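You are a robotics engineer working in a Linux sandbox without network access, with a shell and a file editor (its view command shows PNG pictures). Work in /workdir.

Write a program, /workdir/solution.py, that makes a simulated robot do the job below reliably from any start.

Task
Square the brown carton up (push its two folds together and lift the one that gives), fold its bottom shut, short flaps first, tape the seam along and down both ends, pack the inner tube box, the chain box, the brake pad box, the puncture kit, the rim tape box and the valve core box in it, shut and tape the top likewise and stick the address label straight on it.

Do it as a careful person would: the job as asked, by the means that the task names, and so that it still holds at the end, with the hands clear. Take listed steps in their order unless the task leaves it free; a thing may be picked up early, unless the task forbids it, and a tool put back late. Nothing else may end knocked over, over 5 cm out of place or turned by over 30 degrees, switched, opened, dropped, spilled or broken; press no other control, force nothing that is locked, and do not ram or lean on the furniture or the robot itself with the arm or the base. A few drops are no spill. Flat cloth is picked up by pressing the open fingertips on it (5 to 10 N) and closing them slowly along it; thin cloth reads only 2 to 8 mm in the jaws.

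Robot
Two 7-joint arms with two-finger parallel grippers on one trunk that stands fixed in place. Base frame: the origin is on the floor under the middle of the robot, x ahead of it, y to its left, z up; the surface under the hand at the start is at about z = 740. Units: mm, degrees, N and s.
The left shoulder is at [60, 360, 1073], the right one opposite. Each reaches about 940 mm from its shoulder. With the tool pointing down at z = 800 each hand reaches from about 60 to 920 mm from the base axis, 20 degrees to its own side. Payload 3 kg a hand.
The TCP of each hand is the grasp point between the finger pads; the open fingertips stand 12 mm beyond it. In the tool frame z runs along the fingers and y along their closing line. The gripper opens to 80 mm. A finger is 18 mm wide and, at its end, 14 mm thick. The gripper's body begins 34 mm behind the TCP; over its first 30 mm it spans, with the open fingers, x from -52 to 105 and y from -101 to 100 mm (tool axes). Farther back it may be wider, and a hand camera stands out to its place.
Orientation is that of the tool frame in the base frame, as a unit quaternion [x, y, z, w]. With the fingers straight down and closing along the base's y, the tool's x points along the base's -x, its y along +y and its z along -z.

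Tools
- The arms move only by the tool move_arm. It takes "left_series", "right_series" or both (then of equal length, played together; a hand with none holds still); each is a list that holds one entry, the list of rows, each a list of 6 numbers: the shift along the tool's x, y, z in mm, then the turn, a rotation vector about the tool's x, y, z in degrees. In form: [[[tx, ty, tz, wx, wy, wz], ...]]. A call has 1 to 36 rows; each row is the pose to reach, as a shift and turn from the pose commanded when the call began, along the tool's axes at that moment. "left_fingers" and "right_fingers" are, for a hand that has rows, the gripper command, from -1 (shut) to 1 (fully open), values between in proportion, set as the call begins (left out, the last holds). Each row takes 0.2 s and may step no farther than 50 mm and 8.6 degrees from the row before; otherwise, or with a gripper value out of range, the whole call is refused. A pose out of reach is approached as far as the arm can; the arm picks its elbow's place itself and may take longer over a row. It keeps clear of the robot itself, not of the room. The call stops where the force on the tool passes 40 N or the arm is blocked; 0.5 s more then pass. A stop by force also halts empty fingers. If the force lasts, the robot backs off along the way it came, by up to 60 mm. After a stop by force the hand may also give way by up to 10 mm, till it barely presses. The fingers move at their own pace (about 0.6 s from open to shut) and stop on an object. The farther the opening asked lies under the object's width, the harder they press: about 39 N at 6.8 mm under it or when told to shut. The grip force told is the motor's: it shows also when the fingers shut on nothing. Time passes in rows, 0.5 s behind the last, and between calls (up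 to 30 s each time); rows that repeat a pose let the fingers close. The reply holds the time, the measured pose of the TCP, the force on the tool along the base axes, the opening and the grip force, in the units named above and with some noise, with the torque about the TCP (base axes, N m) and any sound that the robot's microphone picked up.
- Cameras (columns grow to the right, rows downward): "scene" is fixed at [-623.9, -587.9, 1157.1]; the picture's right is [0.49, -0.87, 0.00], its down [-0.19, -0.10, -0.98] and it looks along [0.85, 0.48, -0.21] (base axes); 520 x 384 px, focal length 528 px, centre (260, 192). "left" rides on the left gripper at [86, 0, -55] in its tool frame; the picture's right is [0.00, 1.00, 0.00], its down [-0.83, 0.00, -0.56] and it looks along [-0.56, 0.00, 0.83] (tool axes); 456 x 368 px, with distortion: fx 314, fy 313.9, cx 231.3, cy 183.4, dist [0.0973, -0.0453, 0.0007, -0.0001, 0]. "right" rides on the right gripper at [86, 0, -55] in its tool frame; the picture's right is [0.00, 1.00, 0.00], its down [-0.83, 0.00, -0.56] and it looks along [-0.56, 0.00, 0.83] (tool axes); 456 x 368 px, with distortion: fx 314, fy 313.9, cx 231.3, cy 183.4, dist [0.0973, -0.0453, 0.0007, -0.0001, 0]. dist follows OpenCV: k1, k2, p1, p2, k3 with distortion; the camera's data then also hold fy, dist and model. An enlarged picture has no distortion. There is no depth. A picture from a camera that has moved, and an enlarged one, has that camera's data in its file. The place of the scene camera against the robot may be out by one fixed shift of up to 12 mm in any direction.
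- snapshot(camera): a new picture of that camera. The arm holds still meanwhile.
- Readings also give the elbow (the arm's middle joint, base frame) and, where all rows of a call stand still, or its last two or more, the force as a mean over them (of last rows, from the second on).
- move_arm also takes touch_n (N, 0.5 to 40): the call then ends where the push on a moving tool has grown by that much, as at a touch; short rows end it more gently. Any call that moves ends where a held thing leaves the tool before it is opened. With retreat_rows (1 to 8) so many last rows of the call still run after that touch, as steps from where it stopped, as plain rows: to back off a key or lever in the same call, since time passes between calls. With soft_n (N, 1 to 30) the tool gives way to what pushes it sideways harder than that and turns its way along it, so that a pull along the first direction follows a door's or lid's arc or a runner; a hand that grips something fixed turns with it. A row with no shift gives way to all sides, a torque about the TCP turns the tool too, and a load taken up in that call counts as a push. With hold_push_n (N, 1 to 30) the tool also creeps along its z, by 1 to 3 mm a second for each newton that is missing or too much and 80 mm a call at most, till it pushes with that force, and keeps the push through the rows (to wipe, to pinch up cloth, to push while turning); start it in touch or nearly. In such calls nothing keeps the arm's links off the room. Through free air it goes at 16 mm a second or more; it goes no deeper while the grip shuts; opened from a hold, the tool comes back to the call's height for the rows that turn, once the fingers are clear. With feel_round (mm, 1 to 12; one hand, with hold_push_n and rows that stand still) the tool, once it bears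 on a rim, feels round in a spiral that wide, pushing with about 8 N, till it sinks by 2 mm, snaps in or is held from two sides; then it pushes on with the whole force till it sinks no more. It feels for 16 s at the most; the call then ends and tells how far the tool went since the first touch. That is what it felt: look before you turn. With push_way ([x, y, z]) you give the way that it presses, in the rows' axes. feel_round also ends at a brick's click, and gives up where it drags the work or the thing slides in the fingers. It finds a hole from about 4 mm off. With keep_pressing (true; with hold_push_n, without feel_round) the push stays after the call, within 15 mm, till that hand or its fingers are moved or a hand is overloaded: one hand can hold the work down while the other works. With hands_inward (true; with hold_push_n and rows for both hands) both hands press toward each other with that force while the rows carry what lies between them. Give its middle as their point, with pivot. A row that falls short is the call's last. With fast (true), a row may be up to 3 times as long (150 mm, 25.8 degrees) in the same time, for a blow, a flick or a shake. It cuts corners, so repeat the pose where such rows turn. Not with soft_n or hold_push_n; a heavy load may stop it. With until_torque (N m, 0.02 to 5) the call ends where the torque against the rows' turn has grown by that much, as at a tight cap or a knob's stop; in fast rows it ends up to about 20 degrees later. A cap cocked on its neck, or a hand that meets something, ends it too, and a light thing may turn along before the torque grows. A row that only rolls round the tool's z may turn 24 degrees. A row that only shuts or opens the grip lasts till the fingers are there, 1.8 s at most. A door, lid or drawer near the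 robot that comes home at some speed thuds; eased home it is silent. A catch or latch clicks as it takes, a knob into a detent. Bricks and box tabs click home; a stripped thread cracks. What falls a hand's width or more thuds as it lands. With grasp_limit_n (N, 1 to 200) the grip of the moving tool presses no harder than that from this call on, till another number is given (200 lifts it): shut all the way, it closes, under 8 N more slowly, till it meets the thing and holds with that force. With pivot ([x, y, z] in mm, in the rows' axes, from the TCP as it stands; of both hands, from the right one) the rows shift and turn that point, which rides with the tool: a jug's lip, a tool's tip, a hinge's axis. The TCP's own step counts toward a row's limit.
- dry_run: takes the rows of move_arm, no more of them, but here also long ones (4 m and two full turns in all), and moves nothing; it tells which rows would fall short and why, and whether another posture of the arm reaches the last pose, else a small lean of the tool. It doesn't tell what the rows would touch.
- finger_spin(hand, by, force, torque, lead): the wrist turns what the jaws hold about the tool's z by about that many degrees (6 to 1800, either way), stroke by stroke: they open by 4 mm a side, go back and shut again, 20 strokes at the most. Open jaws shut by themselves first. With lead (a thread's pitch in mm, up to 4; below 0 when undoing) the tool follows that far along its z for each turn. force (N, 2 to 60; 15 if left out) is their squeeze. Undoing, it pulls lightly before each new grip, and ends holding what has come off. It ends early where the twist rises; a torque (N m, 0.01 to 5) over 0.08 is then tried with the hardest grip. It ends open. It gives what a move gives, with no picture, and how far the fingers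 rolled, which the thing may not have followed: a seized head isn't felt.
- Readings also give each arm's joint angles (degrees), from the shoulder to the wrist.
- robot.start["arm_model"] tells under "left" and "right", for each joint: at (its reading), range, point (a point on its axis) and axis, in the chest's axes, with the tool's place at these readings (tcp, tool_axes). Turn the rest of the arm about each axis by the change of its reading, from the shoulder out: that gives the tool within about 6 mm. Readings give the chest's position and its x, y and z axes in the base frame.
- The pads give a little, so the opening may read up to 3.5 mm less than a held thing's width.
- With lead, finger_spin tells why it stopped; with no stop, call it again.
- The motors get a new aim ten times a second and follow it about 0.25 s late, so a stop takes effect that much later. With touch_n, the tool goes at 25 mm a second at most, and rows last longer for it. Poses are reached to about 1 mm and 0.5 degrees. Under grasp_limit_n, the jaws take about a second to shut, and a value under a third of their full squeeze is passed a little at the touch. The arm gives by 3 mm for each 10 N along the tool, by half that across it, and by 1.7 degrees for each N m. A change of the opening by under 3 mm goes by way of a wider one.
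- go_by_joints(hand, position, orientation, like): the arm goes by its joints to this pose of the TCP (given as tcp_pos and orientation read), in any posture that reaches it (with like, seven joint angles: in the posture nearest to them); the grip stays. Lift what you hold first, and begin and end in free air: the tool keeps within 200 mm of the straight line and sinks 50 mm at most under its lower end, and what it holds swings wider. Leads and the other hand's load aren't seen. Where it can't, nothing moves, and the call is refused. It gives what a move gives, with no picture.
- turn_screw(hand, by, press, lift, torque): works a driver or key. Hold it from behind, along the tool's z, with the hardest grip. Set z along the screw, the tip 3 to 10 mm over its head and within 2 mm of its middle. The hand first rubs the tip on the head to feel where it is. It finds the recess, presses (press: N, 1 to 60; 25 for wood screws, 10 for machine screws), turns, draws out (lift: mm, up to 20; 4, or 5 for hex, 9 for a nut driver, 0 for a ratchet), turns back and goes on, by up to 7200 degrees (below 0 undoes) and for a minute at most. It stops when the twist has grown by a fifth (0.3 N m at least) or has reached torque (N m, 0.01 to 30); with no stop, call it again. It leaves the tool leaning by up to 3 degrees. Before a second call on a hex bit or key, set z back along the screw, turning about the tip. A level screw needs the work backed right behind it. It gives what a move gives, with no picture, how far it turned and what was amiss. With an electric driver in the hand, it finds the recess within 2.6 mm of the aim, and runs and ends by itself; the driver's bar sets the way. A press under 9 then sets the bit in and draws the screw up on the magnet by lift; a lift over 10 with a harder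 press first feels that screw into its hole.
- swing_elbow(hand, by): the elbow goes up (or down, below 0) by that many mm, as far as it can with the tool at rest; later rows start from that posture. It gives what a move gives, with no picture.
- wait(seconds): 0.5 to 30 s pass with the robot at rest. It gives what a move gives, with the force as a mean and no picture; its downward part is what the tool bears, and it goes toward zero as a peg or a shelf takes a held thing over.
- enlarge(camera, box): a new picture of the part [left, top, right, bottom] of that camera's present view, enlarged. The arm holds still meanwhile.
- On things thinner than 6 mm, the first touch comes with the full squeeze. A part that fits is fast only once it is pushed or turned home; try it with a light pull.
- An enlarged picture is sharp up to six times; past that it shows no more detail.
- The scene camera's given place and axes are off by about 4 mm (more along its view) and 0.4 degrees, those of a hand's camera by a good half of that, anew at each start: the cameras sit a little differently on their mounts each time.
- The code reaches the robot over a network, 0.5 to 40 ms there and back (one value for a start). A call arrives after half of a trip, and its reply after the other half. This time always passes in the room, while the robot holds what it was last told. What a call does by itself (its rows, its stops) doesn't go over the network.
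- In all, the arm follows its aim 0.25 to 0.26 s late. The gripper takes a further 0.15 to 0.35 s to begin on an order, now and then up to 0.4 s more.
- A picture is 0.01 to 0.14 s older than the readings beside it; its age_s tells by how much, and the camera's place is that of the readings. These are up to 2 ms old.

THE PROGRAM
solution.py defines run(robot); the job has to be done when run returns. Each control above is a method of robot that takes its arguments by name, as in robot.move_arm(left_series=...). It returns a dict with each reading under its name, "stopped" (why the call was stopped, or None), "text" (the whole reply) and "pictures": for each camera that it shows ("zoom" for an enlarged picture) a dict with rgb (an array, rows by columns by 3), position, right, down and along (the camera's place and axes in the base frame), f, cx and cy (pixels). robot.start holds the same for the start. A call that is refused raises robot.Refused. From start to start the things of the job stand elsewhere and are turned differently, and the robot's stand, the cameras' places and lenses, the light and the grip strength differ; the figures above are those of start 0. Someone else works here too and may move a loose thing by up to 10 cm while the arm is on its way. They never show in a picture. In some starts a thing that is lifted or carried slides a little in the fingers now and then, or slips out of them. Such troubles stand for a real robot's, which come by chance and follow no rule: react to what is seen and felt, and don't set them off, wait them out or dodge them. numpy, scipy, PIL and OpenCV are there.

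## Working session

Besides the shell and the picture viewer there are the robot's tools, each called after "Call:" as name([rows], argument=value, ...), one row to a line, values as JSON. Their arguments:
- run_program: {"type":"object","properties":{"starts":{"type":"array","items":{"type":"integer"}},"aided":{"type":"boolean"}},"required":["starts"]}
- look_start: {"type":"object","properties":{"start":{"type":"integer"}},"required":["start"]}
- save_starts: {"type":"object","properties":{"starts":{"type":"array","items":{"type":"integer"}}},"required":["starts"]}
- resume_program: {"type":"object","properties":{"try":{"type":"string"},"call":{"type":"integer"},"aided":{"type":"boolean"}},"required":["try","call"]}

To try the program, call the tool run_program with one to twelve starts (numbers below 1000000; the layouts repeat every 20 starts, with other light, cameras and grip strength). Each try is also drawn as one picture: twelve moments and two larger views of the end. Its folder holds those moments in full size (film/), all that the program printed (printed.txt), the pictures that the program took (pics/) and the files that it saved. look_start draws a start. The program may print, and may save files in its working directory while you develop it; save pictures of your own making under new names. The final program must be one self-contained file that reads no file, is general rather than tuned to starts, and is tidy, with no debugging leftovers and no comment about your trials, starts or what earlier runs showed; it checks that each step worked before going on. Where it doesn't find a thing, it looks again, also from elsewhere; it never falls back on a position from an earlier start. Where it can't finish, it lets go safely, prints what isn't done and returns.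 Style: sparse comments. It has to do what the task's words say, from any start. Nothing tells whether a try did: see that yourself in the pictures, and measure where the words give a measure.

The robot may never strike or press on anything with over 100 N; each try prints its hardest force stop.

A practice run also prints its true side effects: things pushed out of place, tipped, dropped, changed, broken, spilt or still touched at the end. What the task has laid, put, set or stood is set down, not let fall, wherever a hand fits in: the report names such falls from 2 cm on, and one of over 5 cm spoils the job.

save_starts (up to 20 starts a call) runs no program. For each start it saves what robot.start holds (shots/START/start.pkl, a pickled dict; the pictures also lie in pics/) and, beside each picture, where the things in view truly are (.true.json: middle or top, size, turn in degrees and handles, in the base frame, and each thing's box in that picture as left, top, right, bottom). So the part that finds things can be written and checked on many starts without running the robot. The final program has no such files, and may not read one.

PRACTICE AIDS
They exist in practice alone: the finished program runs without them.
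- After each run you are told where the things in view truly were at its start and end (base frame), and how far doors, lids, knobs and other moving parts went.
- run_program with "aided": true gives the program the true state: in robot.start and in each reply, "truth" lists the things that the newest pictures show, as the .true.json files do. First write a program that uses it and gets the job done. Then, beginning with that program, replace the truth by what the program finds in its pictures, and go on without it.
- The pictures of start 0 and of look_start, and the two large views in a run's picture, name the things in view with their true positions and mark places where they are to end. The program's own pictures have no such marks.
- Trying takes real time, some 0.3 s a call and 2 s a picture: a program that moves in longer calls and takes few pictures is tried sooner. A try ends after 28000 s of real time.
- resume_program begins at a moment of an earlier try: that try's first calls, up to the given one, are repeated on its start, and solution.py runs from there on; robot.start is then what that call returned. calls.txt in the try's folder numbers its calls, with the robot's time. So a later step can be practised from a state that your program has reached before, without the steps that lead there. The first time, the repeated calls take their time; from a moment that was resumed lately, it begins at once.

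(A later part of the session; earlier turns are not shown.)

```bash
cd /workdir; sed -n 340,660p src/f_job.py
```

```text
        ends = mul(tube, grip), mul(mul(goal, standing), grip)
        way = [mul(at_height(between(*ends, k), TABLE + 215), inv(grip)) for k in np.linspace(0, 1, 13)]
        held = self.clamp(tube, lambda side, press: on_tube(side, press, rolls), [*way[::4], mul(goal, standing)], hands, 72, 8)
        self.bot.above = TABLE + 280
        self.bot.move(**dict(zip(hands, carried(held, *way))), step=25)
        self.carton = goal
        self.set_down(mul(goal, standing), held, both(on_tube, (-20, rolls)), hands)
        self.see_carton()

    def fold_shorts(self):
        """Bends both short flaps in so far that they stay down."""
        rim, end = self.rim, 170 if self.rim == RIM_BOTTOM_UP else 135
        begin = round(min(self.flaps[:2])) if min(self.flaps[:2]) < -15 else 0
        self.start_at(on_short, (rim, begin, 0, 20), (rim, end), 80)
        self.sweep(on_short, [(rim, a) for a in (*range(begin, 0, 8), *range(5, end, 10), end)], step=10, hold=2)
        self.sweep(on_short, [(rim, a) for a in range(end, 69, -15)], step=20)
        self.flaps[:2] = 90 if rim == RIM_BOTTOM_UP else 70
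        self.see_carton()
        if min(self.flaps[:2]) < 50:
            raise Failed('the short flaps do not stay down')

    def to_station(self):
        goal = self.station()
        if np.linalg.norm(goal[0] - self.carton[0]) > 20 or angle(goal[1].T @ self.carton[1]) > 5:
            self.carry(goal)
            self.see_carton()

    def fold_longs(self):
        """Folds both long flaps over the short ones; they spring back about half way."""
        bot, rim, carton = self.bot, self.rim, self.carton
        begin = [round(a) if a < -15 else 0 for a in self.flaps[2:]]

        def arc(side, a):
            return [mul(carton, on_long(side, rim, b)) for b in (*range(a, 0, 8), *range(0, 91, 10))]
        if self.flaps[2] > -35 or self.flaps[3] > 15:
            self.start_at(on_long, (rim, min(begin), 0, 20), (rim, 90), 60)
            bot.move(arc(1, min(begin)), arc(-1, min(begin)), step=10, hold=2)
        else:
            # The goods keep the short flaps from being bent far in, so one hand holds them down at first.
            bot.travel(mul(carton, on_shorts(40)), mul(carton, on_long(-1, rim, begin[1], 0, 30)), gaps={'left': 80, 'right': 60},
                       then={'left': arc(1, begin[0])[::4], 'right': arc(-1, begin[0])[::4]})
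            bot.move(left=mul(carton, on_shorts(-4)), step=12, hold=1)
            bot.move(right=arc(-1, begin[1]) + [mul(carton, on_long(-1, rim, 90, -3.5))], step=10, hold=2)
            beside = mul(carton, on_long(1, rim, begin[0], 0, 30))
            bot.move(left=[mul(carton, on_shorts(90)), up(beside, 100), beside], gaps=60)
            bot.move(left=arc(1, begin[0]), step=10, hold=2)
        # A crease that was bent outward before needs longer to set.
        self.sweep(on_long, [(rim, 90, -3.5)], hold=2 if rim == RIM_BOTTOM_UP else 30)
        self.sweep(on_long, [(rim, 70), (rim, 50), (rim, 30), (rim, 30, 20)], step=15)
        self.flaps[2:] = 42
        self.see_carton()
        if min(self.flaps[2:]) < 28:
            raise Failed('the long flaps do not stay in')

    def gun_grasp(self, p):
        """The hand on the gun's handle, rolled so far that its body clears the label feeder."""
        options = [(roll / 4, mul(spot(*p, GUN_Z), (GUN_GRIP[0], rot(X, -roll) @ DOWN))) for roll in (4, 8, 12, 16)]
        return choose(options, lambda pose: [crowding(hand_points(pose, 55), [feeder_solid(self.label)], 6)])[1]

    def take_gun(self):
        bot = self.bot
        self.gun = self.close_in('tape gun', 'right', self.gun, find_gun, self.gun_grasp, 110, 50)
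        if self.gun_home is None:
            self.gun_home = self.gun
        grasp, head = self.gun_grasp(self.gun), mul(spot(*self.gun), (12 * X, np.eye(3)))
        self.pick('tape gun', 'right', grasp, 22.5, 50)
        self.gun = self.gun_home
        self.held['right'] = self.gun_grasp(self.gun_home), 55
        self.handle = handle_edge(bot.look('right'), bot.pose('right'))
        # Held level, the gun would droop between the fingers, so it is first tipped up on its head.
        tipped = [mul(up((head[0], head[1] @ rot(Y, a)), 2 + a / 10), mul(inv(head), grasp)) for a in (1, 3, *range(6, 43, 4))]
        bot.move(right=tipped + eased(tipped[-1], (grasp[0] + 300 * Z, head[1] @ rot(Y, 55) @ head[1].T @ grasp[1]), 10))

    def droop(self):
        """How far the gun has turned between the fingers since it was picked up."""
        edge = handle_edge(self.bot.look('right'), self.bot.pose('right'))
        droop = 0.85 * np.degrees(np.arctan2(self.handle[2] - edge[2], edge[0]))
        if abs(droop) > 13:
            raise Failed('the tape gun has turned in the fingers')
        return droop

    def put_gun_back(self):
        bot = self.bot
        if self.gun_home is None:
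            return
        bot.travel(left=camera_pose(up(self.carton, 100)[0], Y, 36, 430))
        if 'right' not in self.held and self.gun is not self.gun_home:
            self.take_gun()
        if 'right' in self.held:
            place, opening = self.held['right']
            bot.move(right=eased(bot.aim['right'], up(place, 300), 18) + eased(up(place, 300), up(place, 28), 16))
            self.put('right', place, opening, touch_n=6)
        self.gun_home = None

    def hold_flaps(self):
        """Presses both long flaps flat with the left hand, closing the fingers so that they don't slide."""
        bot, begin = self.bot, np.clip(min(self.flaps[2:]) - 2, 34, 50)
        r = (35 + 3.5 * cos(begin)) / sin(begin)
        bot.travel(left=mul(self.carton, on_seam(self.rim, 80)), gaps=80)
        for a in (begin, 54, 65, 77, 90):
            dz = r * cos(a) + 3.5 * sin(a) - 3.5 - 1.5 * (a > begin)
            bot.move(left=mul(self.carton, on_seam(self.rim, dz)), gaps=2 * (75 - r * sin(a) + 3.5 * cos(a)))
        bot.move(left=mul(self.carton, on_seam(self.rim, -6)), step=3, hold=2)

    def lay_tape(self):
        """Rolls the tape up the far end, along the seam and down the near end, and cuts it there."""
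        bot, rim, carton = self.bot, self.rim, self.carton
        bot.move(right=eased(bot.aim['right'], mul(carton, shift(taping(rim, 140, 63, 0), -70 * Y)), 20))
        roller = Roller(bot, carton, rim, self.droop())
        roller.go(150, 30, 0, step=25)
        roller.go(142, -43, 0, step=25)
        roller.go(131, -43, 0)
        # The tape sticks from about 4 N on, and little more than that turns the handle in the fingers.
        roller.follow((0, 0), 0, 5, lambda x, z: roller.push[0] > 3.9)
        roller.follow((0, 0), 9, 4.5, lambda x, z: z > -9)
        roller.follow((0, 90), 4, 4.5, lambda x, z: x < 102)
        roller.follow((90, 90), 9, 8, lambda x, z: x < 80)
        if not roller.feeds:
            raise Failed('the tape does not stick')
        aside = vec(-40, 110, rim + 83), lean(heading(45), 20)
        bot.move(left=[up(bot.aim['left'], 60), mul(carton, aside), mul(carton, beside_seam(rim, 40))])
        bot.move(left=mul(carton, beside_seam(rim, -7)), gaps=50, step=8, hold=1)
        for x, tilt in ((40, 0), (0, 10), (-35, 25), (-65, 42), (-90, 56)):
            roller.advance(roller.at[0] - x, 8, tilt, step=8)
        roller.advance(5, 6)
        top = roller.at[1]
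        roller.follow((90, 180), 5, 5, lambda x, z: z < top - 6)
        # The gun's head would hook on the rim of the wall, so it passes that with a gap.
        wall = roller.at[0]
        for x, z in ((wall - 10, top - 12), (wall - 10, top - 32), (wall - 1, top - 32)):
            roller.go(x, z, 56, step=8)
        roller.normal = 180
        roller.follow((180, 180), 0, 6, lambda x, z: roller.push[0] < -4.6)
        roller.follow((180, 180), 8, 5.5, lambda x, z: z < top - 68)
        for tilt in range(48, 19, -4):
            roller.advance(0, 5, tilt, turn=2)
            if bot.heard('snap') or np.linalg.norm(roller.push) > 13:
                break
        roller.go(*roller.at - (25, 0), roller.tilt, step=5)
        roller.go(-165, 83, 20, step=15)
        bot.move(left=up(bot.aim['left'], 80))

    def tape(self):
        """Tapes the seam; a strip that turns out incomplete gets another one over it."""
        if min(self.flaps[2:]) < 33:
            self.fold_longs()
        if min(self.flaps[2:]) < SHUT or not self.is_taped():
            if self.troubled:
                self.to_station()
            self.take_gun()
            self.hold_flaps()
            self.lay_tape()
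            self.flaps[:] = 90
            self.put_gun_back()
            if not self.is_taped():
                raise Failed('the tape does not run along the seam and down both ends')
        self.put_gun_back()
        self.see_carton()
        if min(self.flaps[2:]) < SHUT:
            raise Failed('the tape does not hold the flaps shut')

    def is_taped(self):
        views = self.look_around(self.carton, self.rim, place_of(self.carton)[2] - 78, 400)
        return tape_contrast(views, self.carton, self.rim) > 0.1

    def turn_over(self):
        """Turns the carton upright, and sets it down where the goods can be reached beside its open flaps."""
        rim, stay = RIM_UPRIGHT, (0 * Z, np.eye(3))
        if self.rim == rim:
            return

        def turning(k, press=-15):
            carton, tilt = flipping(stay, stay, k)
            return carried(both(on_end, (press, END_GRIP, tilt)), up(carton, {0: END_GRIP - 190, 1: -11 - END_GRIP}.get(k, 0)))
        self.carry(self.plan(self.carton, range(78, 103, 12), joined(both(on_end, (-20, self.rim - 27, 15)), turning(0), turning(0.5))))
        self.see_carton()
        work = joined(turning(1), both(in_flap, ('long', 115), ('short', 120)), both(on_short, (rim, SPLAYED, 0, 20), (rim, 135)),
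                      [[box_release(name, size) for name, (size, _) in GOODS.items()][::2], []])
        goods = [box_solid(p) for p in self.goods.values()]
        spread = np.vstack([wire(block((-180, 180), (-73, 73), (10,)), 25), wire(block((-108, 108), (-148, 148), (10,)), 25)])
        goal = self.plan(self.carton, range(66, 103, 12), work, lambda place: crowding(apply(place, spread), goods, 60) / 3)
        held = self.clamp(self.carton, lambda side, press: on_end(side, press, END_GRIP, 54), [])
        press = 113.5 - apply(held[0][0], (-9, 0, 12))[0]
        way = [carried(both(on_end, (press, END_GRIP, tilt)), carton)
               for carton, tilt in (flipping(self.carton, goal, k) for k in np.linspace(0, 1, 25))]
        self.bot.move(*joined(*way), turn=6)
        self.carton, self.rim, self.flaps, self.bot.above = goal, rim, vec(0, 0, 0, 0), TABLE + 205
        self.set_down(mul(goal, (178 * Z, rot(X, 180))), *(both(on_end, (p, END_GRIP, 116)) for p in (press, -25)))
        self.see_carton()

    def splay(self):
        """Bends the top flaps outward, out of the way of the hand."""
        for kind, end in (('long', 115), ('short', 120)):
            self.start_at(in_flap, (kind, 0, 12), (kind, end), 26)
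            self.sweep(in_flap, [(kind, a) for a in (*range(0, end, 10), end)], step=12, hold=2)
            self.sweep(in_flap, [(kind, a) for a in range(end, 40, -15)], step=25)
        self.flaps[:] = SPLAYED
        self.see_carton()
        if max(self.flaps) > -45:
            raise Failed('the top flaps do not stay open')

    def plan_grasp(self, name, p):
        size, solids, arm = p[3:], self.solids(name, carton=True), self.bot.arm['left']
        turns = (0, 90, 180, 270) if size[0] == size[1] else (90, 270)
        options = [(abs(roll) / 4, mul((vec(*p[:2], TABLE + size[2] / 2), rot(Z, p[2] + turn) @ rot(Y, roll)), box_grasp(name, size)))
                   for turn in turns for roll in (0, -8, 8, -15, 15)]
        strain = arm.strain([up(pose, dz) for _, pose in options for dz in (0, 70)]).reshape(-1, 2).max(1)
        twist = arm.split(mul(self.carton, box_release(name, size)))[2]
        return choose([(cost + more + abs(arm.split(pose)[2] - twist) / 200, pose) for (cost, pose), more in zip(options, strain)],
                      lambda pose: [crowding(np.vstack([hand_points(up(pose, dz), size[1] + 14) for dz in (0, 30, 60, 90)]), solids, 8)])[1]

    def pack(self, name):
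        bot, fallen = self.bot, name in self.fallen
        if np.linalg.norm(bot.aim['right'][0] - PARKED['right'][0]) > 20:
            bot.travel(right=PARKED['right'])
        try:
            p = self.close_in(name, 'left', self.goods[name], lambda views, near: find_box(views, name, lambda q: self.is_free(q, name), near, fallen),
                              functools.partial(self.plan_grasp, name), 150 if fallen else 45, min(80, self.goods[name][4] + 16))
        except Failed:
            # What slipped over the open carton and is nowhere on the bench has fallen into it.
            if not fallen or bot.reply['stopped'] or np.linalg.norm(self.goods[name][:2] - self.carton[0][:2]) > 190:
                raise
        else:
            self.goods[name] = p
            self.pick(name, 'left', self.plan_grasp(name, p), p[4] - 1, p[4] + 18)
            self.put('left', mul(self.carton, box_release(name, p[3:])), p[4] + 8, 45)
        del self.goods[name]

    def take_label(self):
        bot = self.bot

        def over_label(distance):
            bot.travel(right=camera_pose(vec(*self.label[:2], LABEL_Z), -X, 25, distance), gaps=80)
            return [bot.look('right')]
        self.label = self.seek('address label', lambda views: find_label(views, self.label), lambda: over_label(260), lambda: over_label(400))
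        end = mul(spot(*self.label, LABEL_Z), (-57 * X, np.eye(3)))

        def peel(*cases):
            return [mul(end, on_label((x, 0, z))) for x, z in cases]
        bot.go('right', shift(peel((0, 93))[0], -20 * Y), LABEL_GRIP_SEED)
        bot.move(right=peel((-8, 23), (-4, 3), (14, 3)), gaps=44, step=15)
        for x, z, gap in ((14, 3, 24), (16, 9, 14), (19, 17, 8), (27, 28, 7), (29, 31, 0)):
            bot.move(right=peel((x, z)), gaps=gap, hold=2)
        bot.move(right=peel((28, 43), (40, 73), (60, 113), (60, 220)), step=10)

    def stick_label(self):
        """Lays the label along the seam, its far end first, and presses it down all along."""
        bot, carton, top = self.bot, self.carton, RIM_UPRIGHT + 3.5

        def lay(*cases):
            return [mul(carton, on_label((x, -33, top + z), curl)) for x, z, curl in cases]

        def press(x, dz):
            return mul(carton, rest(lean(Y, 50), -19, 19, vec(x, -22, top + dz), Z))
        self.take_label()
        bot.travel(left=mul(carton, (vec(37, 150, 210), lean(Y, 50))), gaps=10)
        bot.move(right=lay((13, 170, 52), (13, 100, 52)), step=25)
        bot.move(right=lay((13, 87, 52), (-11, 68, 54), (-24, 44, 58), (-28, 31, 58)), step=5, hold=1)
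        bot.move(left=[mul(carton, (vec(37, 80, 170), lean(Y, 50))), press(37, 15)])
        bot.move(left=press(37, -4), step=5, hold=1)
        bot.move(gaps={'right': 26}, hold=2)
        bot.move(right=shift(bot.aim['right'], carton[1] @ (-20, -60, 2)), step=4)
        bot.move(left=press(37, 60), right=up(bot.aim['right'], 150))

    def rub_label(self):
        views = self.look_around(self.carton, self.rim)
        p = find_label(views, place_of(self.carton), TABLE + RIM_UPRIGHT + 3.5)
        if p is None:
            raise Failed('the label is not to be seen on the carton')
        label = spot(*p[:2], place_of(self.carton)[2], TABLE + RIM_UPRIGHT + 3.5)
        dabs = [mul(label, rest(lean(Y, 0), -19, 19, vec(x, 0, dz), Z)) for x in (36, 0, -36) for dz in (12, -4, -4, 12)]
        self.bot.travel(up(dabs[0], 30), PARKED['right'], gaps=10)
        for k in range(0, 12, 4):
            self.bot.move(left=dabs[k:k + 2], step=8, hold=1)
            self.bot.move(left=dabs[k + 3], step=8)
        self.see_carton()
        if abs(wrap(p[2] - place_of(self.carton)[2], 90)) > 8:
            raise Failed('the label is crooked')

    def recover(self, trouble):
        """Notes where a dropped thing has to be looked for, frees the hands and looks at the carton again."""
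        if isinstance(trouble, Dropped):
            hand = 'left' if 'left hand' in str(trouble) else 'right'
            below = self.bot.pose(hand)
            if self.held.pop(hand, None) and hand == 'right':
                self.gun = vec(*mul(below, inv(GUN_GRIP))[0][:2], self.gun[2])
            elif hand == 'left':
                name = next(name for name in GOODS if name in self.goods)
                self.goods[name][:2] = below[0][:2]
                self.fallen.add(name)
        self.let_go()
        if self.carton is not None:
            self.see_carton()
        elif self.tube is not None:
            with contextlib.suppress(Failed):
                self.see_tube()

    def attempt(self, name, step, tries=5):
        trouble = None
        for self.troubled in range(tries):
            try:
                if trouble:
                    self.recover(trouble)
                return step()
            except Failed as new:
                trouble = new
                print(f'{name}: {trouble}')
        with contextlib.suppress(Failed):
            self.recover(trouble)
        raise trouble

    def steps(self):
        return [('find the things', self.survey), ('square the carton', self.square), ('stand it bottom up', self.stand_up),
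                ('fold the short bottom flaps', self.fold_shorts), ('move it within reach of the tape gun', self.to_station),
                ('fold the long bottom flaps', self.fold_longs), ('tape the bottom', self.tape),
                ('turn it upright', self.turn_over), ('open the top flaps', self.splay),
                *((f'pack the {name}', functools.partial(self.pack, name)) for name in GOODS),
                ('look at the carton', self.see_carton),
                ('fold the short top flaps', self.fold_shorts), ('move it within reach of the tape gun', self.to_station),
                ('fold the long top flaps', self.fold_longs), ('tape the top', self.tape),
                ('stick the label on', self.stick_label), ('press the label down', self.rub_label)]
```

```bash
cd /workdir; cat src/c_vision.py src/d_things.py
```

```text
# ---------------------------------------------------------------- vision

CAMERA_AT = vec(86, 0, -55)
CAMERA_ALONG = unit(vec(-0.5614, 0, 0.8275))
MAT_TINT = vec(-0.12, -0.11)
CARD_TINT = vec(0.31, -0.18)


def camera_pose(target, side, tilt, distance):
    """The hand pose that looks at `target` from the direction `side`, `tilt` off the vertical."""
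    along = -Z * cos(tilt) - side * sin(tilt)
    down = Z * -sin(tilt) + side * cos(tilt)
    world = np.column_stack([np.cross(-down, along), -down, along])
    R = world @ np.column_stack([Y, np.cross(CAMERA_ALONG, Y), CAMERA_ALONG]).T
    return target - along * distance - R @ CAMERA_AT, R


def ramp(v, low, high):
    return np.clip((v - low) / (high - low), 0, 1).astype(np.float32)


def fill(shape, outlines):
    mask = np.zeros(shape, np.uint8)
    for points in outlines:
        points = np.round(np.clip(points, -2e4, 2e4) * 16).astype(np.int32)
        cv2.fillConvexPoly(mask, cv2.convexHull(points), 1, shift=4)
    return mask


def sample(image, uv, border=0.0):
    uv = np.clip(uv, -9999, 9999).astype(np.float32)
    return cv2.remap(image, uv[..., 0], uv[..., 1], cv2.INTER_LINEAR,
                     borderMode=cv2.BORDER_CONSTANT, borderValue=border)


class View:
    """A picture without distortion, with its colours taken relative to the bench mat."""

    def __init__(self, picture, tool, gap, hidden=()):
        self.K = np.array([[picture['f'], 0, picture['cx']],
                           [0, picture.get('fy', picture['f']), picture['cy']], [0, 0, 1]])
        self.eye = vec(*picture['position'])
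        self.axes = np.column_stack([picture['right'], picture['down'], picture['along']])
        dist = vec(*picture.get('dist', [0] * 5))
        self.rgb = cv2.undistort(np.ascontiguousarray(picture['rgb']), self.K, dist)
        self.shape = self.rgb.shape[:2]
        fingers = [apply(tool, block((-14, 13), (s * (gap / 2 - 2), s * (gap / 2 + 24)), (-34, 14)))
                   for s in (1, -1)]
        inside = cv2.undistort(np.full(self.shape, 255, np.uint8), self.K, dist) > 250
        self.valid = (inside & (self.mask(fingers + list(hidden)) == 0)).astype(np.float32)

        log = np.log(cv2.GaussianBlur(self.rgb.astype(np.float32), (0, 0), 0.7) + 6)
        tint = log[..., [0, 2]] - log[..., 1:2]
        light = log.mean(2)
        grey = self.mask([apply(tool, block((-4, 8), (s * (gap / 2 + 4), s * (gap / 2 + 12)), (-25, 6)))
                          for s in (1, -1)])
        mat = np.median(tint[grey > 0], 0) + MAT_TINT
        for radius in (0.09, 0.07, 0.05, 0.05):
            is_mat = (np.linalg.norm(tint - mat, axis=2) < radius) & (self.valid > 0)
            if is_mat.sum() > 2000:
                mat = np.median(tint[is_mat], 0)
        tint[np.median(self.rgb, 2) > 247] = mat - MAT_TINT
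        self.red, self.blue = np.moveaxis((tint - mat).astype(np.float32), 2, 0)
        light -= np.median(light[is_mat] if is_mat.any() else light)
        weight = is_mat.astype(np.float32)
        self.light = light - cv2.blur(light * weight, (91, 91)) / (cv2.blur(weight, (91, 91)) + 0.02)

    def project(self, points):
        q = (points - self.eye) @ self.axes
        return q[..., :2] / np.maximum(q[..., 2:], 5) * self.K.diagonal()[:2] + self.K[:2, 2]

    def mask(self, parts):
        return fill(self.shape, [self.project(p) for p in parts
                                 if ((p - self.eye) @ self.axes[:, 2]).min() > 5])

    def onto(self, points, z):
        """Where the rays through these points meet the level z."""
        d = points - self.eye
        return self.eye + d * (z - self.eye[2]) / np.minimum(d[..., 2:], -1)

    def values(self, image, points):
        """The image's values at those of the points that are in sight."""
        uv = self.project(np.asarray(points, float))[None]
        return sample(image, uv)[sample(self.valid, uv) > 0.99]

    def hues(self):
        r, b = self.red, self.blue
        return {'blue': ramp(b - r, 0.1, 0.25) * ramp(b, 0.1, 0.2),
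                'red': ramp(r + b, 0.3, 0.45) * ramp(r - b, 0.15, 0.3),
                'green': ramp(-r, 0.05, 0.12) * ramp(-b, 0.03, 0.08),
                'yellow': ramp(-b - r, 0.1, 0.25) * ramp(r, 0.05, 0.12)}

    def card(self):
        along = (self.red * CARD_TINT[0] + self.blue * CARD_TINT[1]) / (CARD_TINT @ CARD_TINT)
        across = np.abs(self.red * CARD_TINT[1] - self.blue * CARD_TINT[0]) / np.linalg.norm(CARD_TINT)
        return ramp(along, 0.25, 0.8) * ramp(across / np.maximum(along, 1), 0.22, 0.14)

    def thing(self):
        return np.maximum(ramp(np.hypot(self.red, self.blue), 0.05, 0.13), ramp(self.light, 0.25, 0.4))

    def grey(self):
        return ramp(np.hypot(self.red + MAT_TINT[0], self.blue + MAT_TINT[1]), 0.13, 0.07)

    def white(self):
        return self.grey * ramp(self.light, 0.15, 0.4)


def search(view, score, model, guess, yaws, radius, ring=14, count=1):
    """The best places (contrast, x, y, yaw) for the outline of model((x, y, yaw)) near a guess."""
    parts = model((*guess, yaws[0]))
    z = np.mean([p[:, 2].mean() for p in parts])
    extent = min(np.linalg.norm(view.onto(np.vstack(parts), z)[:, :2] - guess, axis=1).max(), 500)
    step = np.clip(extent / 25, 3.5, 8)
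    half = int((extent + 2 * ring) / step)
    n = half + int(radius / step)
    a, b = np.meshgrid(*[np.arange(-n, n + 1) * step] * 2)
    uv = view.project(np.dstack([a + guess[0], b + guess[1], np.full_like(a, z)]))
    plan = sample((score - 0.5) * view.valid, uv)
    kernel = cv2.getStructuringElement(cv2.MORPH_ELLIPSE, (2 * round(ring / step) + 1,) * 2)
    maps = []
    for yaw in yaws:
        outlines = [(view.onto(p, z)[:, :2] - guess) / step + half for p in model((*guess, yaw))]
        inner = fill((2 * half + 1,) * 2, outlines).astype(np.float32)
        outer = cv2.dilate(inner, kernel) - inner
        maps.append(cv2.matchTemplate(plan, inner / inner.sum() - outer / outer.sum(), cv2.TM_CCORR))
    best, which = np.max(maps, 0), np.argmax(maps, 0)
    found = []
    for _ in range(count):
        i, j = np.unravel_index(best.argmax(), best.shape)
        found.append((best[i, j], guess[0] + (j - n + half) * step, guess[1] + (i - n + half) * step,
                      yaws[which[i, j]]))
        best[max(i - 11, 0):i + 12, max(j - 11, 0):j + 12] = -1
    return found


def outline_points(view, parts):
    """Points on the outline of convex parts, as (corner, next corner, share, pixel, outward normal)."""
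    uv = view.project(np.vstack(parts))
    first, second, share, start = [], [], [], 0
    for part in parts:
        hull = start + cv2.convexHull(uv[start:start + len(part)].astype(np.float32), returnPoints=False).ravel()
        for a, b in zip(hull, np.roll(hull, -1)):
            n = int(min(np.linalg.norm(uv[b] - uv[a]) / 4 + 0.3, 150))
            first += [a] * n
            second += [b] * n
            share += [(k + 0.5) / n for k in range(n)]
        start += len(part)
    first, second, share = np.array(first, int), np.array(second, int), np.array(share)[:, None]
    edge = uv[second] - uv[first]
    normal = edge[:, ::-1] * (1, -1) / np.linalg.norm(edge, axis=1, keepdims=True)
    pixel = uv[first] + share * edge
    covered = view.mask(parts).astype(np.float32)
    keep = np.ones(len(pixel), bool)
    for d in (-3, 2, 5) if len(pixel) else ():
        probe = (pixel + d * normal)[None]
        keep &= (sample(view.valid, probe)[0] > 0.99) & ((d < 0) | (sample(covered, probe)[0] < 0.5))
    return first[keep], second[keep], share[keep], pixel[keep], normal[keep]


def fit(sights, guess, spread, reaches=(14, 10, 7, 5, 4, 3, 3)):
    """Moves the outline of model(p) onto the score's edges, for each (view, score, model) in sights.

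    Returns p and the share of the visible outline that lies on an edge. Blur may swell the outline evenly."""
    p = np.array(guess, float)
    prior = 1 / np.square([*spread, 0.7])
    nudges = np.diag(np.minimum(spread, 5) / 5)
    for reach in reaches:
        offsets = np.arange(-reach - 2.75, reach + 3, 0.5)
        where = offsets[6:-5] - 0.25
        shapes, J, gaps, strength = {}, [], [], []
        for view, score, model in sights:
            if model not in shapes:
                shapes[model] = model(p), np.array([np.vstack(model(p + e)) for e in nudges])
            parts, nudged = shapes[model]
            first, second, share, pixel, normal = outline_points(view, parts)
            if not len(pixel):
                continue
            line = pixel[:, None] + offsets[:, None] * normal[:, None]
            total = np.pad(np.cumsum(sample(score, line), 1), ((0, 0), (1, 0)))
            drop = (2 * total[:, 6:-6] - total[:, :-12] - total[:, 12:]) / 6
            drop *= sample(view.valid, line)[:, 11:] > 0.99
            k = np.argmax(drop * (1 - 0.35 * (where / reach) ** 2), 1)
            gaps.append(where[k])
            strength.append(drop[np.arange(len(k)), k])
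            moved = (view.project(nudged) - view.project(np.vstack(parts))) / nudges.diagonal()[:, None, None]
            J.append(((moved[:, first] * (1 - share) + moved[:, second] * share) * normal).sum(2).T)
        if not J:
            return p, 0.0
        gaps, strength = np.concatenate(gaps), np.concatenate(strength)
        J = np.column_stack([np.vstack(J), np.ones(len(gaps))])
        move, pull = np.zeros(len(prior)), prior * np.append(guess - p, 0.7)
        for scale in (reach, reach / 2, reach / 3):
            w = 0.2 * ramp(strength, 0.2, 0.5) / (1 + ((gaps - J @ move) / scale) ** 2) ** 2
            move = np.linalg.solve(J.T @ (J * w[:, None]) + np.diag(prior), J.T @ (w * gaps) + pull)
        p += move[:-1]
    return p, np.sum((np.abs(gaps - J @ move) < 2.5) & (strength > 0.3)) / max(len(gaps), 25)


def find(views, scorer, model, yaws, near=None, radius=330, ring=14, count=1):
    """Candidates (merit, (x, y, yaw)) for a rigid thing, near a place or anywhere in the views."""
    sights = [(view, scorer(view), model) for view in views]
    rough = []
    for view, score, _ in sights:
        guess = view.onto(view.eye + view.axes[:, 2], TABLE)[:2] if near is None else vec(*near[:2])
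        rough += [(*hit, view, score) for hit in search(view, score, model, guess, yaws, radius, ring, count)]
    found = []
    for _, x, y, _, view, score in sorted(rough, key=lambda hit: -hit[0])[:2 * count + 1]:
        contrast, *p = search(view, score, model, vec(x, y), yaws, 30, ring)[0]
        p, share = fit(sights, p, (15, 15, 10), (8, 6, 4, 3, 3))
        found.append((share * min(1, contrast / 0.55), p))
    return sorted(found, key=lambda hit: -hit[0])


# ---------------------------------------------------------------- the things of the job

GOODS = {  # size (long, wide, high) and hue, in the order of packing
    'puncture kit': ((75, 40, 22), 'green'),
    'rim tape box': ((50, 50, 24), 'yellow'),
    'valve core box': ((50, 34, 24), None),
    'brake pad box': ((78, 36, 30), 'red'),
    'inner tube box': ((115, 50, 42), 'blue'),
    'chain box': ((95, 55, 28), None),
}
LABEL_Z = TABLE + 75
GUN_Z = TABLE + 30
RIM_BOTTOM_UP, RIM_UPRIGHT = 177, 101
HINGE = {'long': (Y, 75, 0, 76, 3.5), 'short': (X, 110, -4, 72, 1)}  # outward, offset, drop, length, face


def rigid(*parts, z=TABLE):
    return lambda p: [apply(spot(*p[:3], z), part) for part in parts]


# The flat carton's origin is the middle of its lower long wall; x runs toward the top flaps.
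flat_model = rigid(np.vstack([block((-127, 127), (-259,), (4, 12)), block((-127, 127), (-42,), (12,))]),
                   block((-127, 127), (-108, 108), (0, 3.5)),
                   np.vstack([block((-122, 122), (108,), (3, 7)), block((-122, 122), (-40,), (12,))]))
# The gun's origin is its roller; only the red handle and hub are modelled.
GUN_RED = block((-294, -163), (19.5, 41), (-13, 13)), disc(-105, 57, 37, (24,))
gun_model = rigid(*GUN_RED, z=GUN_Z)
LABEL = block((-57, 57), (-38, 38), (0,))
leaflet_model = rigid(np.vstack([block((0,), (-210, 210), (0,)), block((80,), (-210, 210), (110,))]))


def box_model(size):
    return rigid(block((-size[0] / 2, size[0] / 2), (-size[1] / 2, size[1] / 2), (0, size[2])))


def box_score(hue):
    def score(view):
        other = [v for name, v in view.hues.items() if name != hue] + [view.card * (hue not in ('yellow', 'red'))]
        return view.thing * (1 - cv2.medianBlur(np.max(other, 0), 5))
    return score


def red_score(view):
    return view.hues['red']


def flap_frame(kind, side, rim, a):
    """Hinge point, outward, along the flap and out of its outer face, for a flap folded inward by a."""
    axis, offset, drop = HINGE[kind][:3]
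    out = side * axis
    return out * offset + (rim + drop) * Z, out, Z * cos(a) - out * sin(a), out * cos(a) + Z * sin(a)


FLAPS = (('short', 1), ('short', -1), ('long', 1), ('long', -1))


def carton_model(rim):
    """The standing carton for p = (x, y, yaw, shear, the four angles of its upper FLAPS); x runs along the seam."""
    def model(p):
        parts = [block((-113.5, 113.5), (-78.5, 78.5), (1, rim - 1))]
        for (kind, side), a in zip(FLAPS, p[4:]):
            hinge, out, along, face = flap_frame(kind, side, rim, a)
            half = 108 if kind == 'long' else 73
            parts.append(hinge + block((-half, half), (0, HINGE[kind][3]), (0, 3.5)) @ [skew(Z) @ out, along, face])
        shear = np.array([[1, 0, 0], [sin(p[3]), 1, 0], [0, 0, 1]])
        return [apply(spot(*p[:3]), part @ shear) for part in parts]
    return model


def tube_model(p):
    """The squared carton lying on its long wall, for p = (x, y, yaw, shear)."""
    ends = [(s * 113.5 + z * sin(p[3]), z * cos(p[3])) for s in (1, -1) for z in (0, 157)]
    return [apply(spot(*p[:3]), [(x, y, z) for x in (-125, 125) for y, z in ends])]


def find_box(views, name, free, near=None, tumbled=False):
    """A box on the bench as (x, y, yaw, long, wide, high), among the places that `free` accepts, or None."""
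    (a, b, c), hue = GOODS[name]
    best = 0.6, None
    for bias, size in ((1, (a, b, c)), (0.93, (a, c, b)), (0.87, (b, c, a)))[:3 if tumbled else 1]:
        model = box_model(size)
        for merit, p in find(views, box_score(hue), model, np.arange(0, 180, 12.), near, 330 if near is None else 240, 9, 3):
            if hue:
                inside = [(v.hues[hue], v.mask(model(p)) * v.valid > 0) for v in views]
                merit *= 0.72 + 0.28 * ramp(max(h[m].sum() / max(m.sum(), 300) for h, m in inside), 0, 0.3)
            if merit * bias > best[0] and free(p):
                best = merit * bias, vec(*p, *size)
    return best[1]


def find_flat(views, near=None):
    """The place of the flat carton; the slit between its upper flaps tells the two ends apart."""
    merit, p = find(views, lambda v: v.card, flat_model, np.arange(0, 180, 6.), near)[0]
    turned = vec(*apply(spot(*p), (0, -150, 0))[:2], p[2] - 180)

    def slit(q):
        lines = [[v.values(v.light, apply(spot(*q), block((-110, -90, -70, 70, 90, 110), (y,), (12,))))
                  for y in range(-47, -32)] for v in views]
        return min([np.ptp([np.mean(s) for s in line]) * -1 for line in lines if min(map(len, line)) > 2] + [0])
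    p, share = fit([(v, v.card, flat_model) for v in views], min(p, turned, key=slit), (9, 9, 5), (6, 4, 3))
    return p if min(merit, share) > 0.45 else None


def find_tube(views, near):
    """The place and shear of the squared carton lying on its side, or None."""
    _, p = find(views, lambda v: v.card, lambda q: tube_model((*q, 0)), near[2] + np.arange(-24, 25, 6.), near, 130)[0]
    p, share = fit([(v, v.card, tube_model) for v in views], (*p, 0), (15, 15, 10, 15))
    return p if share > 0.5 else None


def find_carton(views, rim, near, flaps):
    """The standing carton's p for carton_model, or None; a flap that does not show keeps its given angle."""
    model = carton_model(rim)
    merit = 0
    for shear in (0, 24, -24):
        more, q = find(views, lambda v: v.card, lambda q: model((*q, shear, *flaps)), near[2] + np.arange(-24, 25, 6.), near, 130)[0]
        if more > merit + 0.1 or not shear:
            merit, p = more, vec(*q, shear, *flaps)
        if merit > 0.7:
            break
    sights = [(v, v.card, model) for v in views]
    gains = [(v, (v.card - 0.5) * v.valid) for v in views]

    def cover(q):
        return sum(gain[v.mask(model(q)) > 0].sum() for v, gain in gains)

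    def refine(q):
        for _ in range(2):
            for k, expected in enumerate(flaps, 4):
                trials = [np.r_[q[:k], a, q[k + 1:]] for a in (expected, *range(-90, 91, 9))]
                q = max(trials, key=lambda trial: cover(trial) - 3 * abs(trial[k] - expected))
            q, share = fit(sights, q, (15, 15, 10, 4, 10, 10, 10, 10), (10, 7, 5, 4, 3, 3))
        return q, share
    guesses = [p] if np.linalg.norm(p[:2] - near[:2]) < 8 else [p, vec(*near, 0, *flaps)]
    p, share = max(map(refine, guesses), key=lambda pair: cover(pair[0]))
    return p if share > 0.5 else None


def find_gun(views, near=None):
    merit, p = find(views, red_score, gun_model, np.arange(-180, 180, 6.), near, 400 if near is None else 260)[0]
    return p if merit > 0.5 else None


def handle_edge(view, tool):
    """A point, in the tool's frame, on the upper edge of the held gun's handle; its width tells its distance."""
    points, middle = [], int(view.K[0, 2])
    for row in range(180, 231, 5):
        red = view.hues['red'][row] > 0.5
        a, b = middle - np.argmin(red[middle::-1]), middle + np.argmin(red[middle:])
        ray = view.axes @ np.linalg.solve(view.K, ((a + b) / 2, row, 1))
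        points.append(view.eye + ray * view.K[0, 0] * 22 / max(b - a - 1, 1))
    return apply(inv(tool), np.median(points, 0))


def find_label(views, near=None, z=LABEL_Z):
    radius = 330 if near is None else 100
    merit, p = find(views, lambda v: v.white, rigid(LABEL, z=z), np.arange(-90, 90, 8.), near, radius, count=2)[0]
    return vec(*p[:2], wrap(p[2], 180)) if merit > 0.6 else None


def find_leaflet(views, near):
    """The place of the foot of the slanting leaflet behind the work, or None."""
    hits = [search(v, (v.thing + v.grey) / 2, leaflet_model, near, np.arange(-25, 26, 5.), 200, 25)[0] for v in views]
    fits = [fit([(v, v.thing, leaflet_model) for v in views], (x, y, yaw + turn), (40, 60, 10), (24, 18, 12, 8, 5))
            for contrast, x, y, yaw in sorted(hits)[-3:] for turn in (-7, 0, 7) if contrast > 0.15]
    p, share = max(fits, key=lambda pair: pair[1], default=(None, 0))
    return p if share > 0.3 else None


def find_edge(views):
    """How far ahead the bench begins."""
    xs, begins = np.arange(100., 600, 2), []
    for view in views:
        mat = (1 - view.thing) * view.valid
        for y in view.eye[1] + np.arange(-150, 151, 30):
            line = sample(mat, view.project(block(xs, (y,), (TABLE,)))[None])[0] > 0.7
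            runs = np.flatnonzero(np.convolve(line, np.ones(8), 'valid') == 8)
            begins += list(xs[runs[:1]])
    return np.percentile(begins, 20)



def tape_contrast(views, carton, rim):
    """How much more orange than the card the middle is, at the worst place on the seam and the two ends."""
    def contrast(view, xs, zs):
        parts = [view.values(view.red - view.blue, apply(carton, block(xs, ys, zs)))
                 for ys in ((7, 10), (-7, -10), (-50, -42, 42, 50))]
        plus, minus, card = (np.median(part) if len(part) else np.inf for part in parts)
        return min(plus, minus) - card if max(plus, minus) < np.inf else 0
    tops = [max(contrast(view, (x - 4, x, x + 4), (rim + 3.5,)) for view in views) for x in range(-90, 91, 30)]
    ends = [contrast(view, (side * 113.5,), rim - vec(25, 28, 31)) for view, side in zip(views, (1, -1))]
    return min(tops + ends)
```

```bash
cd /workdir; ls dev tmp | head -150; cat dev/b.py; cat dev/mock.py; cat dev/mock_more.py; cat tmp/ck.py; cat dev/l.sh dev/s.sh dev/r.sh; ls runs | tail -30
```

```text
dev:
b.py
base.py
e1.py
kin.py
l.sh
mk.sh
mock.py
mock_more.py
r.sh
s.sh
sq.py
t.py
vis.py
wrap.py
x1.py
x2.py

tmp:
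c1.py
ck.py
col.py
e1.py
ed.py
g1.py
g2.py
h.py
k1.py
k2.py
k3.py
k4.py
lay.py
lays.json
lays.py
lf.py
m.png
m2.png
mont.py
o.py
o1
o2
p.sh
pk.py
pk2.py
pl.py
pl2.py
plot.py
rv.py
src_055
src_058
src_060
src_064
t1.py
t2.py
t3.py
t4.py
t5.py
t6.py
v.sh
"""b.py [final] [last=N] [v=N] [from=TRY:STEP] [x=file]"""
import sys,glob,base64,pickle
o=dict((a.split('=')+[''])[:2] for a in sys.argv[1:])
src=''.join(open(f).read() for f in sorted(glob.glob('/workdir/src/[a-z]_*.py')))
if 'final' not in o:
    res=''
    if 'from' in o:
        t,i=o['from'].split(':'); d=glob.glob('/workdir/runs/%s*'%t); assert len(d)==1,d
        raw=open('%s/ck%02d.pkl'%(d[0],int(i)),'rb').read(); res=base64.b64encode(raw).decode(); print('try',d[0].split('/')[-1],'call',pickle.loads(raw)['n'])
    src+='\nRESUME=%r\nLAST=%s\nVERBOSE=%s\n'%(res,o.get('last',99),o.get('v',1))+open('/workdir/dev/wrap.py').read()
    if 'x' in o: src+=open(o['x']).read()
open('/workdir/solution.py','w').write(src); compile(src,'s','exec')
"""Runs solution.py against a kinematic mock with stubbed finders, to catch code errors."""
import warnings; warnings.simplefilter('ignore')
import sys,os,pickle,json,numpy as np
from scipy.spatial.transform import Rotation as Rot
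os.makedirs('/tmp/mock',exist_ok=True); os.chdir('/tmp/mock')
G={}; exec(compile(open('/workdir/solution.py').read(),'solution.py','exec'),G)
lay=sys.argv[1] if len(sys.argv)>1 else '2'
T=json.load(open('/workdir/tmp/lays.json'))[lay]; vec=G['vec']
class Mock:
    class Refused(Exception): pass
    def __init__(s):
        s.start=pickle.load(open('/workdir/shots/2/start.pkl','rb')); s.st={k:v for k,v in s.start.items() if k not in('pictures','arm_model','truth')}; s.st['stopped']=None; s.st['text']=''; s.rows=0; s.calls=0; s.pics=0
    def rep(s):
        s.calls+=1; d=np.array(s.st['left_tcp_pos'])-s.st['right_tcp_pos']; d/=np.linalg.norm(d)
        s.st['left_ft_force']=list(16*d); s.st['right_ft_force']=list(-12*d)
        fr=sys._getframe()
        while fr:
            if fr.f_code.co_name=='lay_tape':
                x=fr.f_locals.get('x',0); s.st['right_ft_force']=list(fr.f_locals['carton'][1]@vec(6*(110<x<128)-4*(-131<x<-110),0,8*(-110<x<110)))
            fr=fr.f_back
        return dict(s.st)
    def move_arm(s,left_series=None,right_series=None,left_fingers=None,right_fingers=None,**k):
        json.dumps([left_series,right_series,left_fingers,right_fingers,k])
        if left_series and right_series: assert len(left_series[0])==len(right_series[0])
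        for h,ser,f in(('left',left_series,left_fingers),('right',right_series,right_fingers)):
            if not ser: assert f is None; continue
            r=np.array([[0]*6]+ser[0]); assert 2<=len(r)<=37
            assert np.linalg.norm(np.diff(r[:,:3],axis=0),axis=1).max()<=50
            Rs=Rot.from_rotvec(r[:,3:],degrees=True); assert np.degrees((Rs[:-1].inv()*Rs[1:]).magnitude()).max()<=8.6
            R=Rot.from_quat(s.st[h+'_orientation']); s.st[h+'_tcp_pos']=list(s.st[h+'_tcp_pos']+R.apply(r[-1,:3])); s.st[h+'_orientation']=list((R*Rs[-1]).as_quat())
            if f is not None:
                g=40*(f+1); fr=sys._getframe()
                while fr and g<1:
                    if fr.f_code.co_name=='pick': g=fr.f_locals['width']
                    if 'size' in fr.f_locals and fr.f_code.co_name in('pack','take_box'): g=fr.f_locals['size'][1]-1
                    fr=fr.f_back
                s.st[h+'_finger_gap']=g
        s.rows+=len(r)-1; return s.rep()
    def go_by_joints(s,hand,position,orientation,like=None): s.st[hand+'_tcp_pos']=position; s.st[hand+'_orientation']=orientation; return s.rep()
    def wait(s,seconds): return s.rep()
    def snapshot(s,camera): s.pics+=1; return {'pictures':{camera:s.start['pictures'][camera]},'text':'','stopped':None}
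t=T['brown carton inside']; g=T['red tape gun']; l=T['address label']
G.update(find_flat=lambda *a,**k:vec(*(vec(*t['top'])+45*G['heading'](t['yaw']+90))[:2],t['yaw']+90),
 find_gun=lambda *a,**k:vec(*G['apply'](G['spot'](*g['centre'][:2],g['yaw']),(140,-48,0))[:2],g['yaw']),
 find_label=lambda *a,**k:vec(*l['centre'][:2],l['yaw']+90),find_leaflet=lambda *a,**k:None,find_edge=lambda *a:300.,
 find_box=lambda v,n,free,*a,**k:(free(vec(*T[n]['centre'][:2],0)),vec(*T[n]['centre'][:2],T[n]['yaw']))[1],
 find_tube=lambda v,near:vec(*near,0),find_carton=lambda v,rim,near,flaps:vec(*near,0,*flaps))
if os.path.exists('/workdir/dev/mock_more.py'): exec(open('/workdir/dev/mock_more.py').read())
if 'shot' in G: G['shot']=lambda *a:0; G['VERBOSE']=0
m=Mock(); G['run'](m); print('calls',m.calls,'rows',m.rows,'pics',m.pics)
if os.path.exists('log.txt'): os.system('grep -A3 -E "FAILED|DONE" log.txt | cut -c1-400; mv log.txt last.txt')
Mock.dry_run=lambda s,**k:{'text':'every row is in reach','stopped':None}
G['find_box']=lambda v,n,free,*a,**k:(free(vec(*T[n]['centre'][:2],0)),vec(*T[n]['centre'][:2],T[n]['yaw'],*G['GOODS'][n][0]))[1]
G['find_label']=lambda v,near=None,z=815:vec(*l['centre'][:2],l['yaw']+90) if z==815 else vec(*near)
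G['fit']=lambda s,p,*a:(p,1)
Mock.enlarge=lambda s,camera,box:{'pictures':{'zoom':s.start['pictures'][camera]},'text':'','stopped':None}

Mock.swing_elbow=lambda s,**k:s.rep()
G['tape_contrast']=lambda *a:0.5
def _rep(s,old=Mock.rep):
    r=old(s); fr=sys._getframe(); r['right_torque']=[0,0,0]
    while fr:
        if fr.f_code.co_name=='go' and 'x' in fr.f_locals and 'tilt' in fr.f_locals:
            ro=fr.f_locals['self']; p=ro.at; t=ro.tilt; a=vec(G['sin'](t),-G['cos'](t)); b=vec(G['cos'](t),G['sin'](t))
            p=p+SLIDE*a-vec(OFF,0); C=0.33*np.outer(a,a)+1.5*np.outer(b,b); F=np.zeros(2)
            for _ in range(200):
                q=p+C@F; best=None
                for hx,top in ((113.5,-0.5),(108,3.5)):
                    d=q-vec(np.clip(q[0],-hx,hx),min(q[1],top)); L=np.linalg.norm(d)
                    if best is None or L<best[0]: best=L,d/max(L,1e-6)
                L,n=best; f=max(0,np.linalg.norm(F)+0.3*(12-L)); F=0.7*F+0.3*f*n
            if np.linalg.norm(F)>0.5: F=F-1.0*vec(-n[1],n[0])
            F3=ro.carton[1]@vec(F[0],0,F[1]); hand=np.array(r['right_tcp_pos']),Rot.from_quat(r['right_orientation']).as_matrix(); gun=G['mul'](hand,G['inv'](G['GUN_GRIP']))
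            r['right_torque']=list((np.cross(gun[0]+SLIDE*gun[1][:,0]-hand[0],F3)-np.cross(gun[1]@G['GUN_MIDDLE'],G['GUN_WEIGHT']))/1000+np.random.randn(3)*0.03)
            r['right_ft_force']=list(F3-G['GUN_WEIGHT']+np.random.randn(3)*0.6)
        fr=fr.f_back
    return r
SLIDE=float(os.environ.get('SLIDE',0)); OFF=float(os.environ.get('OFF',0))
Mock.rep=_rep
G['handle_edge']=lambda *a:vec(50,0,-9)
def _rep2(s,old=Mock.rep):
    r=old(s); r['text']='heard: rip'; return r
Mock.rep=_rep2
exec(open('/workdir/tmp/rv.py').read())
class Dummy: pass
def loadck(run,i):
    ck=pickle.load(open(f'/workdir/runs/{run}/ck{i:02d}.pkl','rb'))
    st=dict(ck['start'])
    for h in HANDS:
        st[h+'_tcp_pos']=ck['bot']['aim'][h][0]; st[h+'_orientation']=Rotation.from_matrix(ck['bot']['aim'][h][1]).as_quat(); st[h+'_ft_force']=[0,0,0]
    d=Dummy(); d.start=st; job=Job(d); job.__dict__.update(ck['job']); job.bot.__dict__.update(ck['bot']); return job
#!/bin/bash
# l.sh RUN FROM TO : log between steps, short
sed -n "/^== $2 /,/^== ${3:-99} /p" /workdir/runs/$1/log.txt | grep -v "^  choose" | sed 's/  */ /g; s/\[ /[/g; s/np.float64//g' | cut -c1-${4:-190}
#!/bin/bash
# s.sh RUNPREFIX : troubles of each start
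for d in /workdir/runs/$1_start*; do echo "-- $(basename $d): $(grep '^==' $d/log.txt | tail -1)"; grep -E "PRINT|FAILED|DONE|DRY|SOUND|None|TEXT|  G " $d/log.txt | grep -v snap | sed 's/  */ /g' | cut -c1-${2:-230} | head -${3:-24}; done
#!/bin/bash
# r.sh RUN [width] : roller steps in short
grep -E '^  R |PRINT|tape_contrast|  G ' /workdir/runs/$1/log.txt | awk '{ if ($1=="R") {printf "%s %s %s %s%s%s|", $3,$4,$5,$6,($7=="g22"?"":" "$7),($8?" "$8:"")} else print "\n"$0}' | sed 's/ n[0-9]* F/ /g; s/ t0 / /g; s/ t56 / /g' | grep -v '^$' | cut -c1-${2:-1700}
059_start0
059_start3
059_start4
059_start6
060_start6
061_start0
061_start3
061_start7
061_start9
062_start7
063_start7
064_start10
064_start11
064_start3
064_start7
065_start3
066_start10
067_start21
067_start24
067_start25
067_start26
067_start28
067_start32
067_start33
067_start34
068_start35
068_start36
068_start37
068_start38
068_start39
```

```bash
cd /workdir; cat dev/z_dev.py 2>/dev/null | head -150; ls runs/067_start21 | head -50; head -c 1500 runs/067_start21/calls.txt
```

```text
calls.txt
ck00.pkl
ck01.pkl
ck02.pkl
ck03.pkl
ck04.pkl
ck05.pkl
ck06.pkl
ck07.pkl
ck08.pkl
ck09.pkl
ck10.pkl
ck11.pkl
ck12.pkl
ck13.pkl
ck14.pkl
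ck15.pkl
ck16.pkl
ck17.pkl
ck18.pkl
ck19.pkl
ck20.pkl
ck21.pkl
end_left.png
end_right.png
end_scene.png
film
film.png
log.txt
pics
printed.txt
solution.py
v010_flat.pkl
v010_flat.png
v013_flat.pkl
v013_flat.png
v018_hover.pkl
v018_hover.png
v030_tube.pkl
v030_tube.png
v043_carton.pkl
v043_carton.png
v051_carton.pkl
v051_carton.png
v064_carton.pkl
v064_carton.png
v074_carton.pkl
v074_carton.png
v078_gun.pkl
v078_gun.png
1 2.6 s move_arm
2 2.6 s snapshot
3 2.7 s snapshot
4 4.8 s move_arm
5 4.8 s snapshot
6 4.9 s snapshot
7 7.5 s move_arm
8 7.6 s snapshot
9 9.6 s move_arm
10 9.6 s snapshot
11 20.1 s move_arm
12 20.1 s snapshot
13 20.2 s snapshot
14 23.6 s move_arm
15 23.6 s dry_run
16 24.5 s move_arm
17 24.6 s snapshot
18 24.6 s snapshot
19 26.7 s move_arm
20 27.8 s move_arm
21 30.2 s move_arm
22 38.1 s move_arm
23 40.4 s move_arm
24 44.8 s move_arm
25 46.9 s move_arm
26 48.0 s move_arm
27 51.0 s move_arm
28 53.0 s go_by_joints
29 53.1 s snapshot
30 53.2 s snapshot
31 59.5 s move_arm
32 59.5 s dry_run
33 60.9 s move_arm
34 62.4 s move_arm
35 63.5 s move_arm
36 64.7 s move_arm
37 71.0 s move_arm
38 72.6 s move_arm
39 73.9 s move_arm
40 75.2 s move_arm
41 79.4 s move_arm
42 79.4 s snapshot
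43 79.5 s snapshot
44 84.6 s move_arm
45 84.7 s dry_run
46 85.8 s move_arm
47 90.8 s move_arm
48 92.7 s move_arm
49 96.5 s move_arm
50 96.5 s snapshot
51 96.6 s snapshot
52 102.7 s move_arm
53 102.7 s dry_run
54 104.8 s move_arm
55 106.3 s move_arm
56 107.5 s move_arm
57 108.6 s move_arm
58 112.3 s move_arm
59 113.1 s move_arm
60 114.4 s move_arm
61 116.5 s move_arm
62 119.4 s move_arm
63 119.5 s snapshot
64 119.6 s snapshot
65 122.9 s move_arm
66 123.0 s dry_run
67 123.9 s move_arm
68 127.0 s move_arm
69 128.2 s move_arm
70 130.3 s move_arm
71 132.8 s move_arm
72 134.2 s go_by_joints
73 134.3 s snapshot
74 134.4 s snapshot
75 139.2 s move_arm
76 139.3 s dry_run
77 140.6 s move_arm
78 140.6 s snapshot
79 141.1
```

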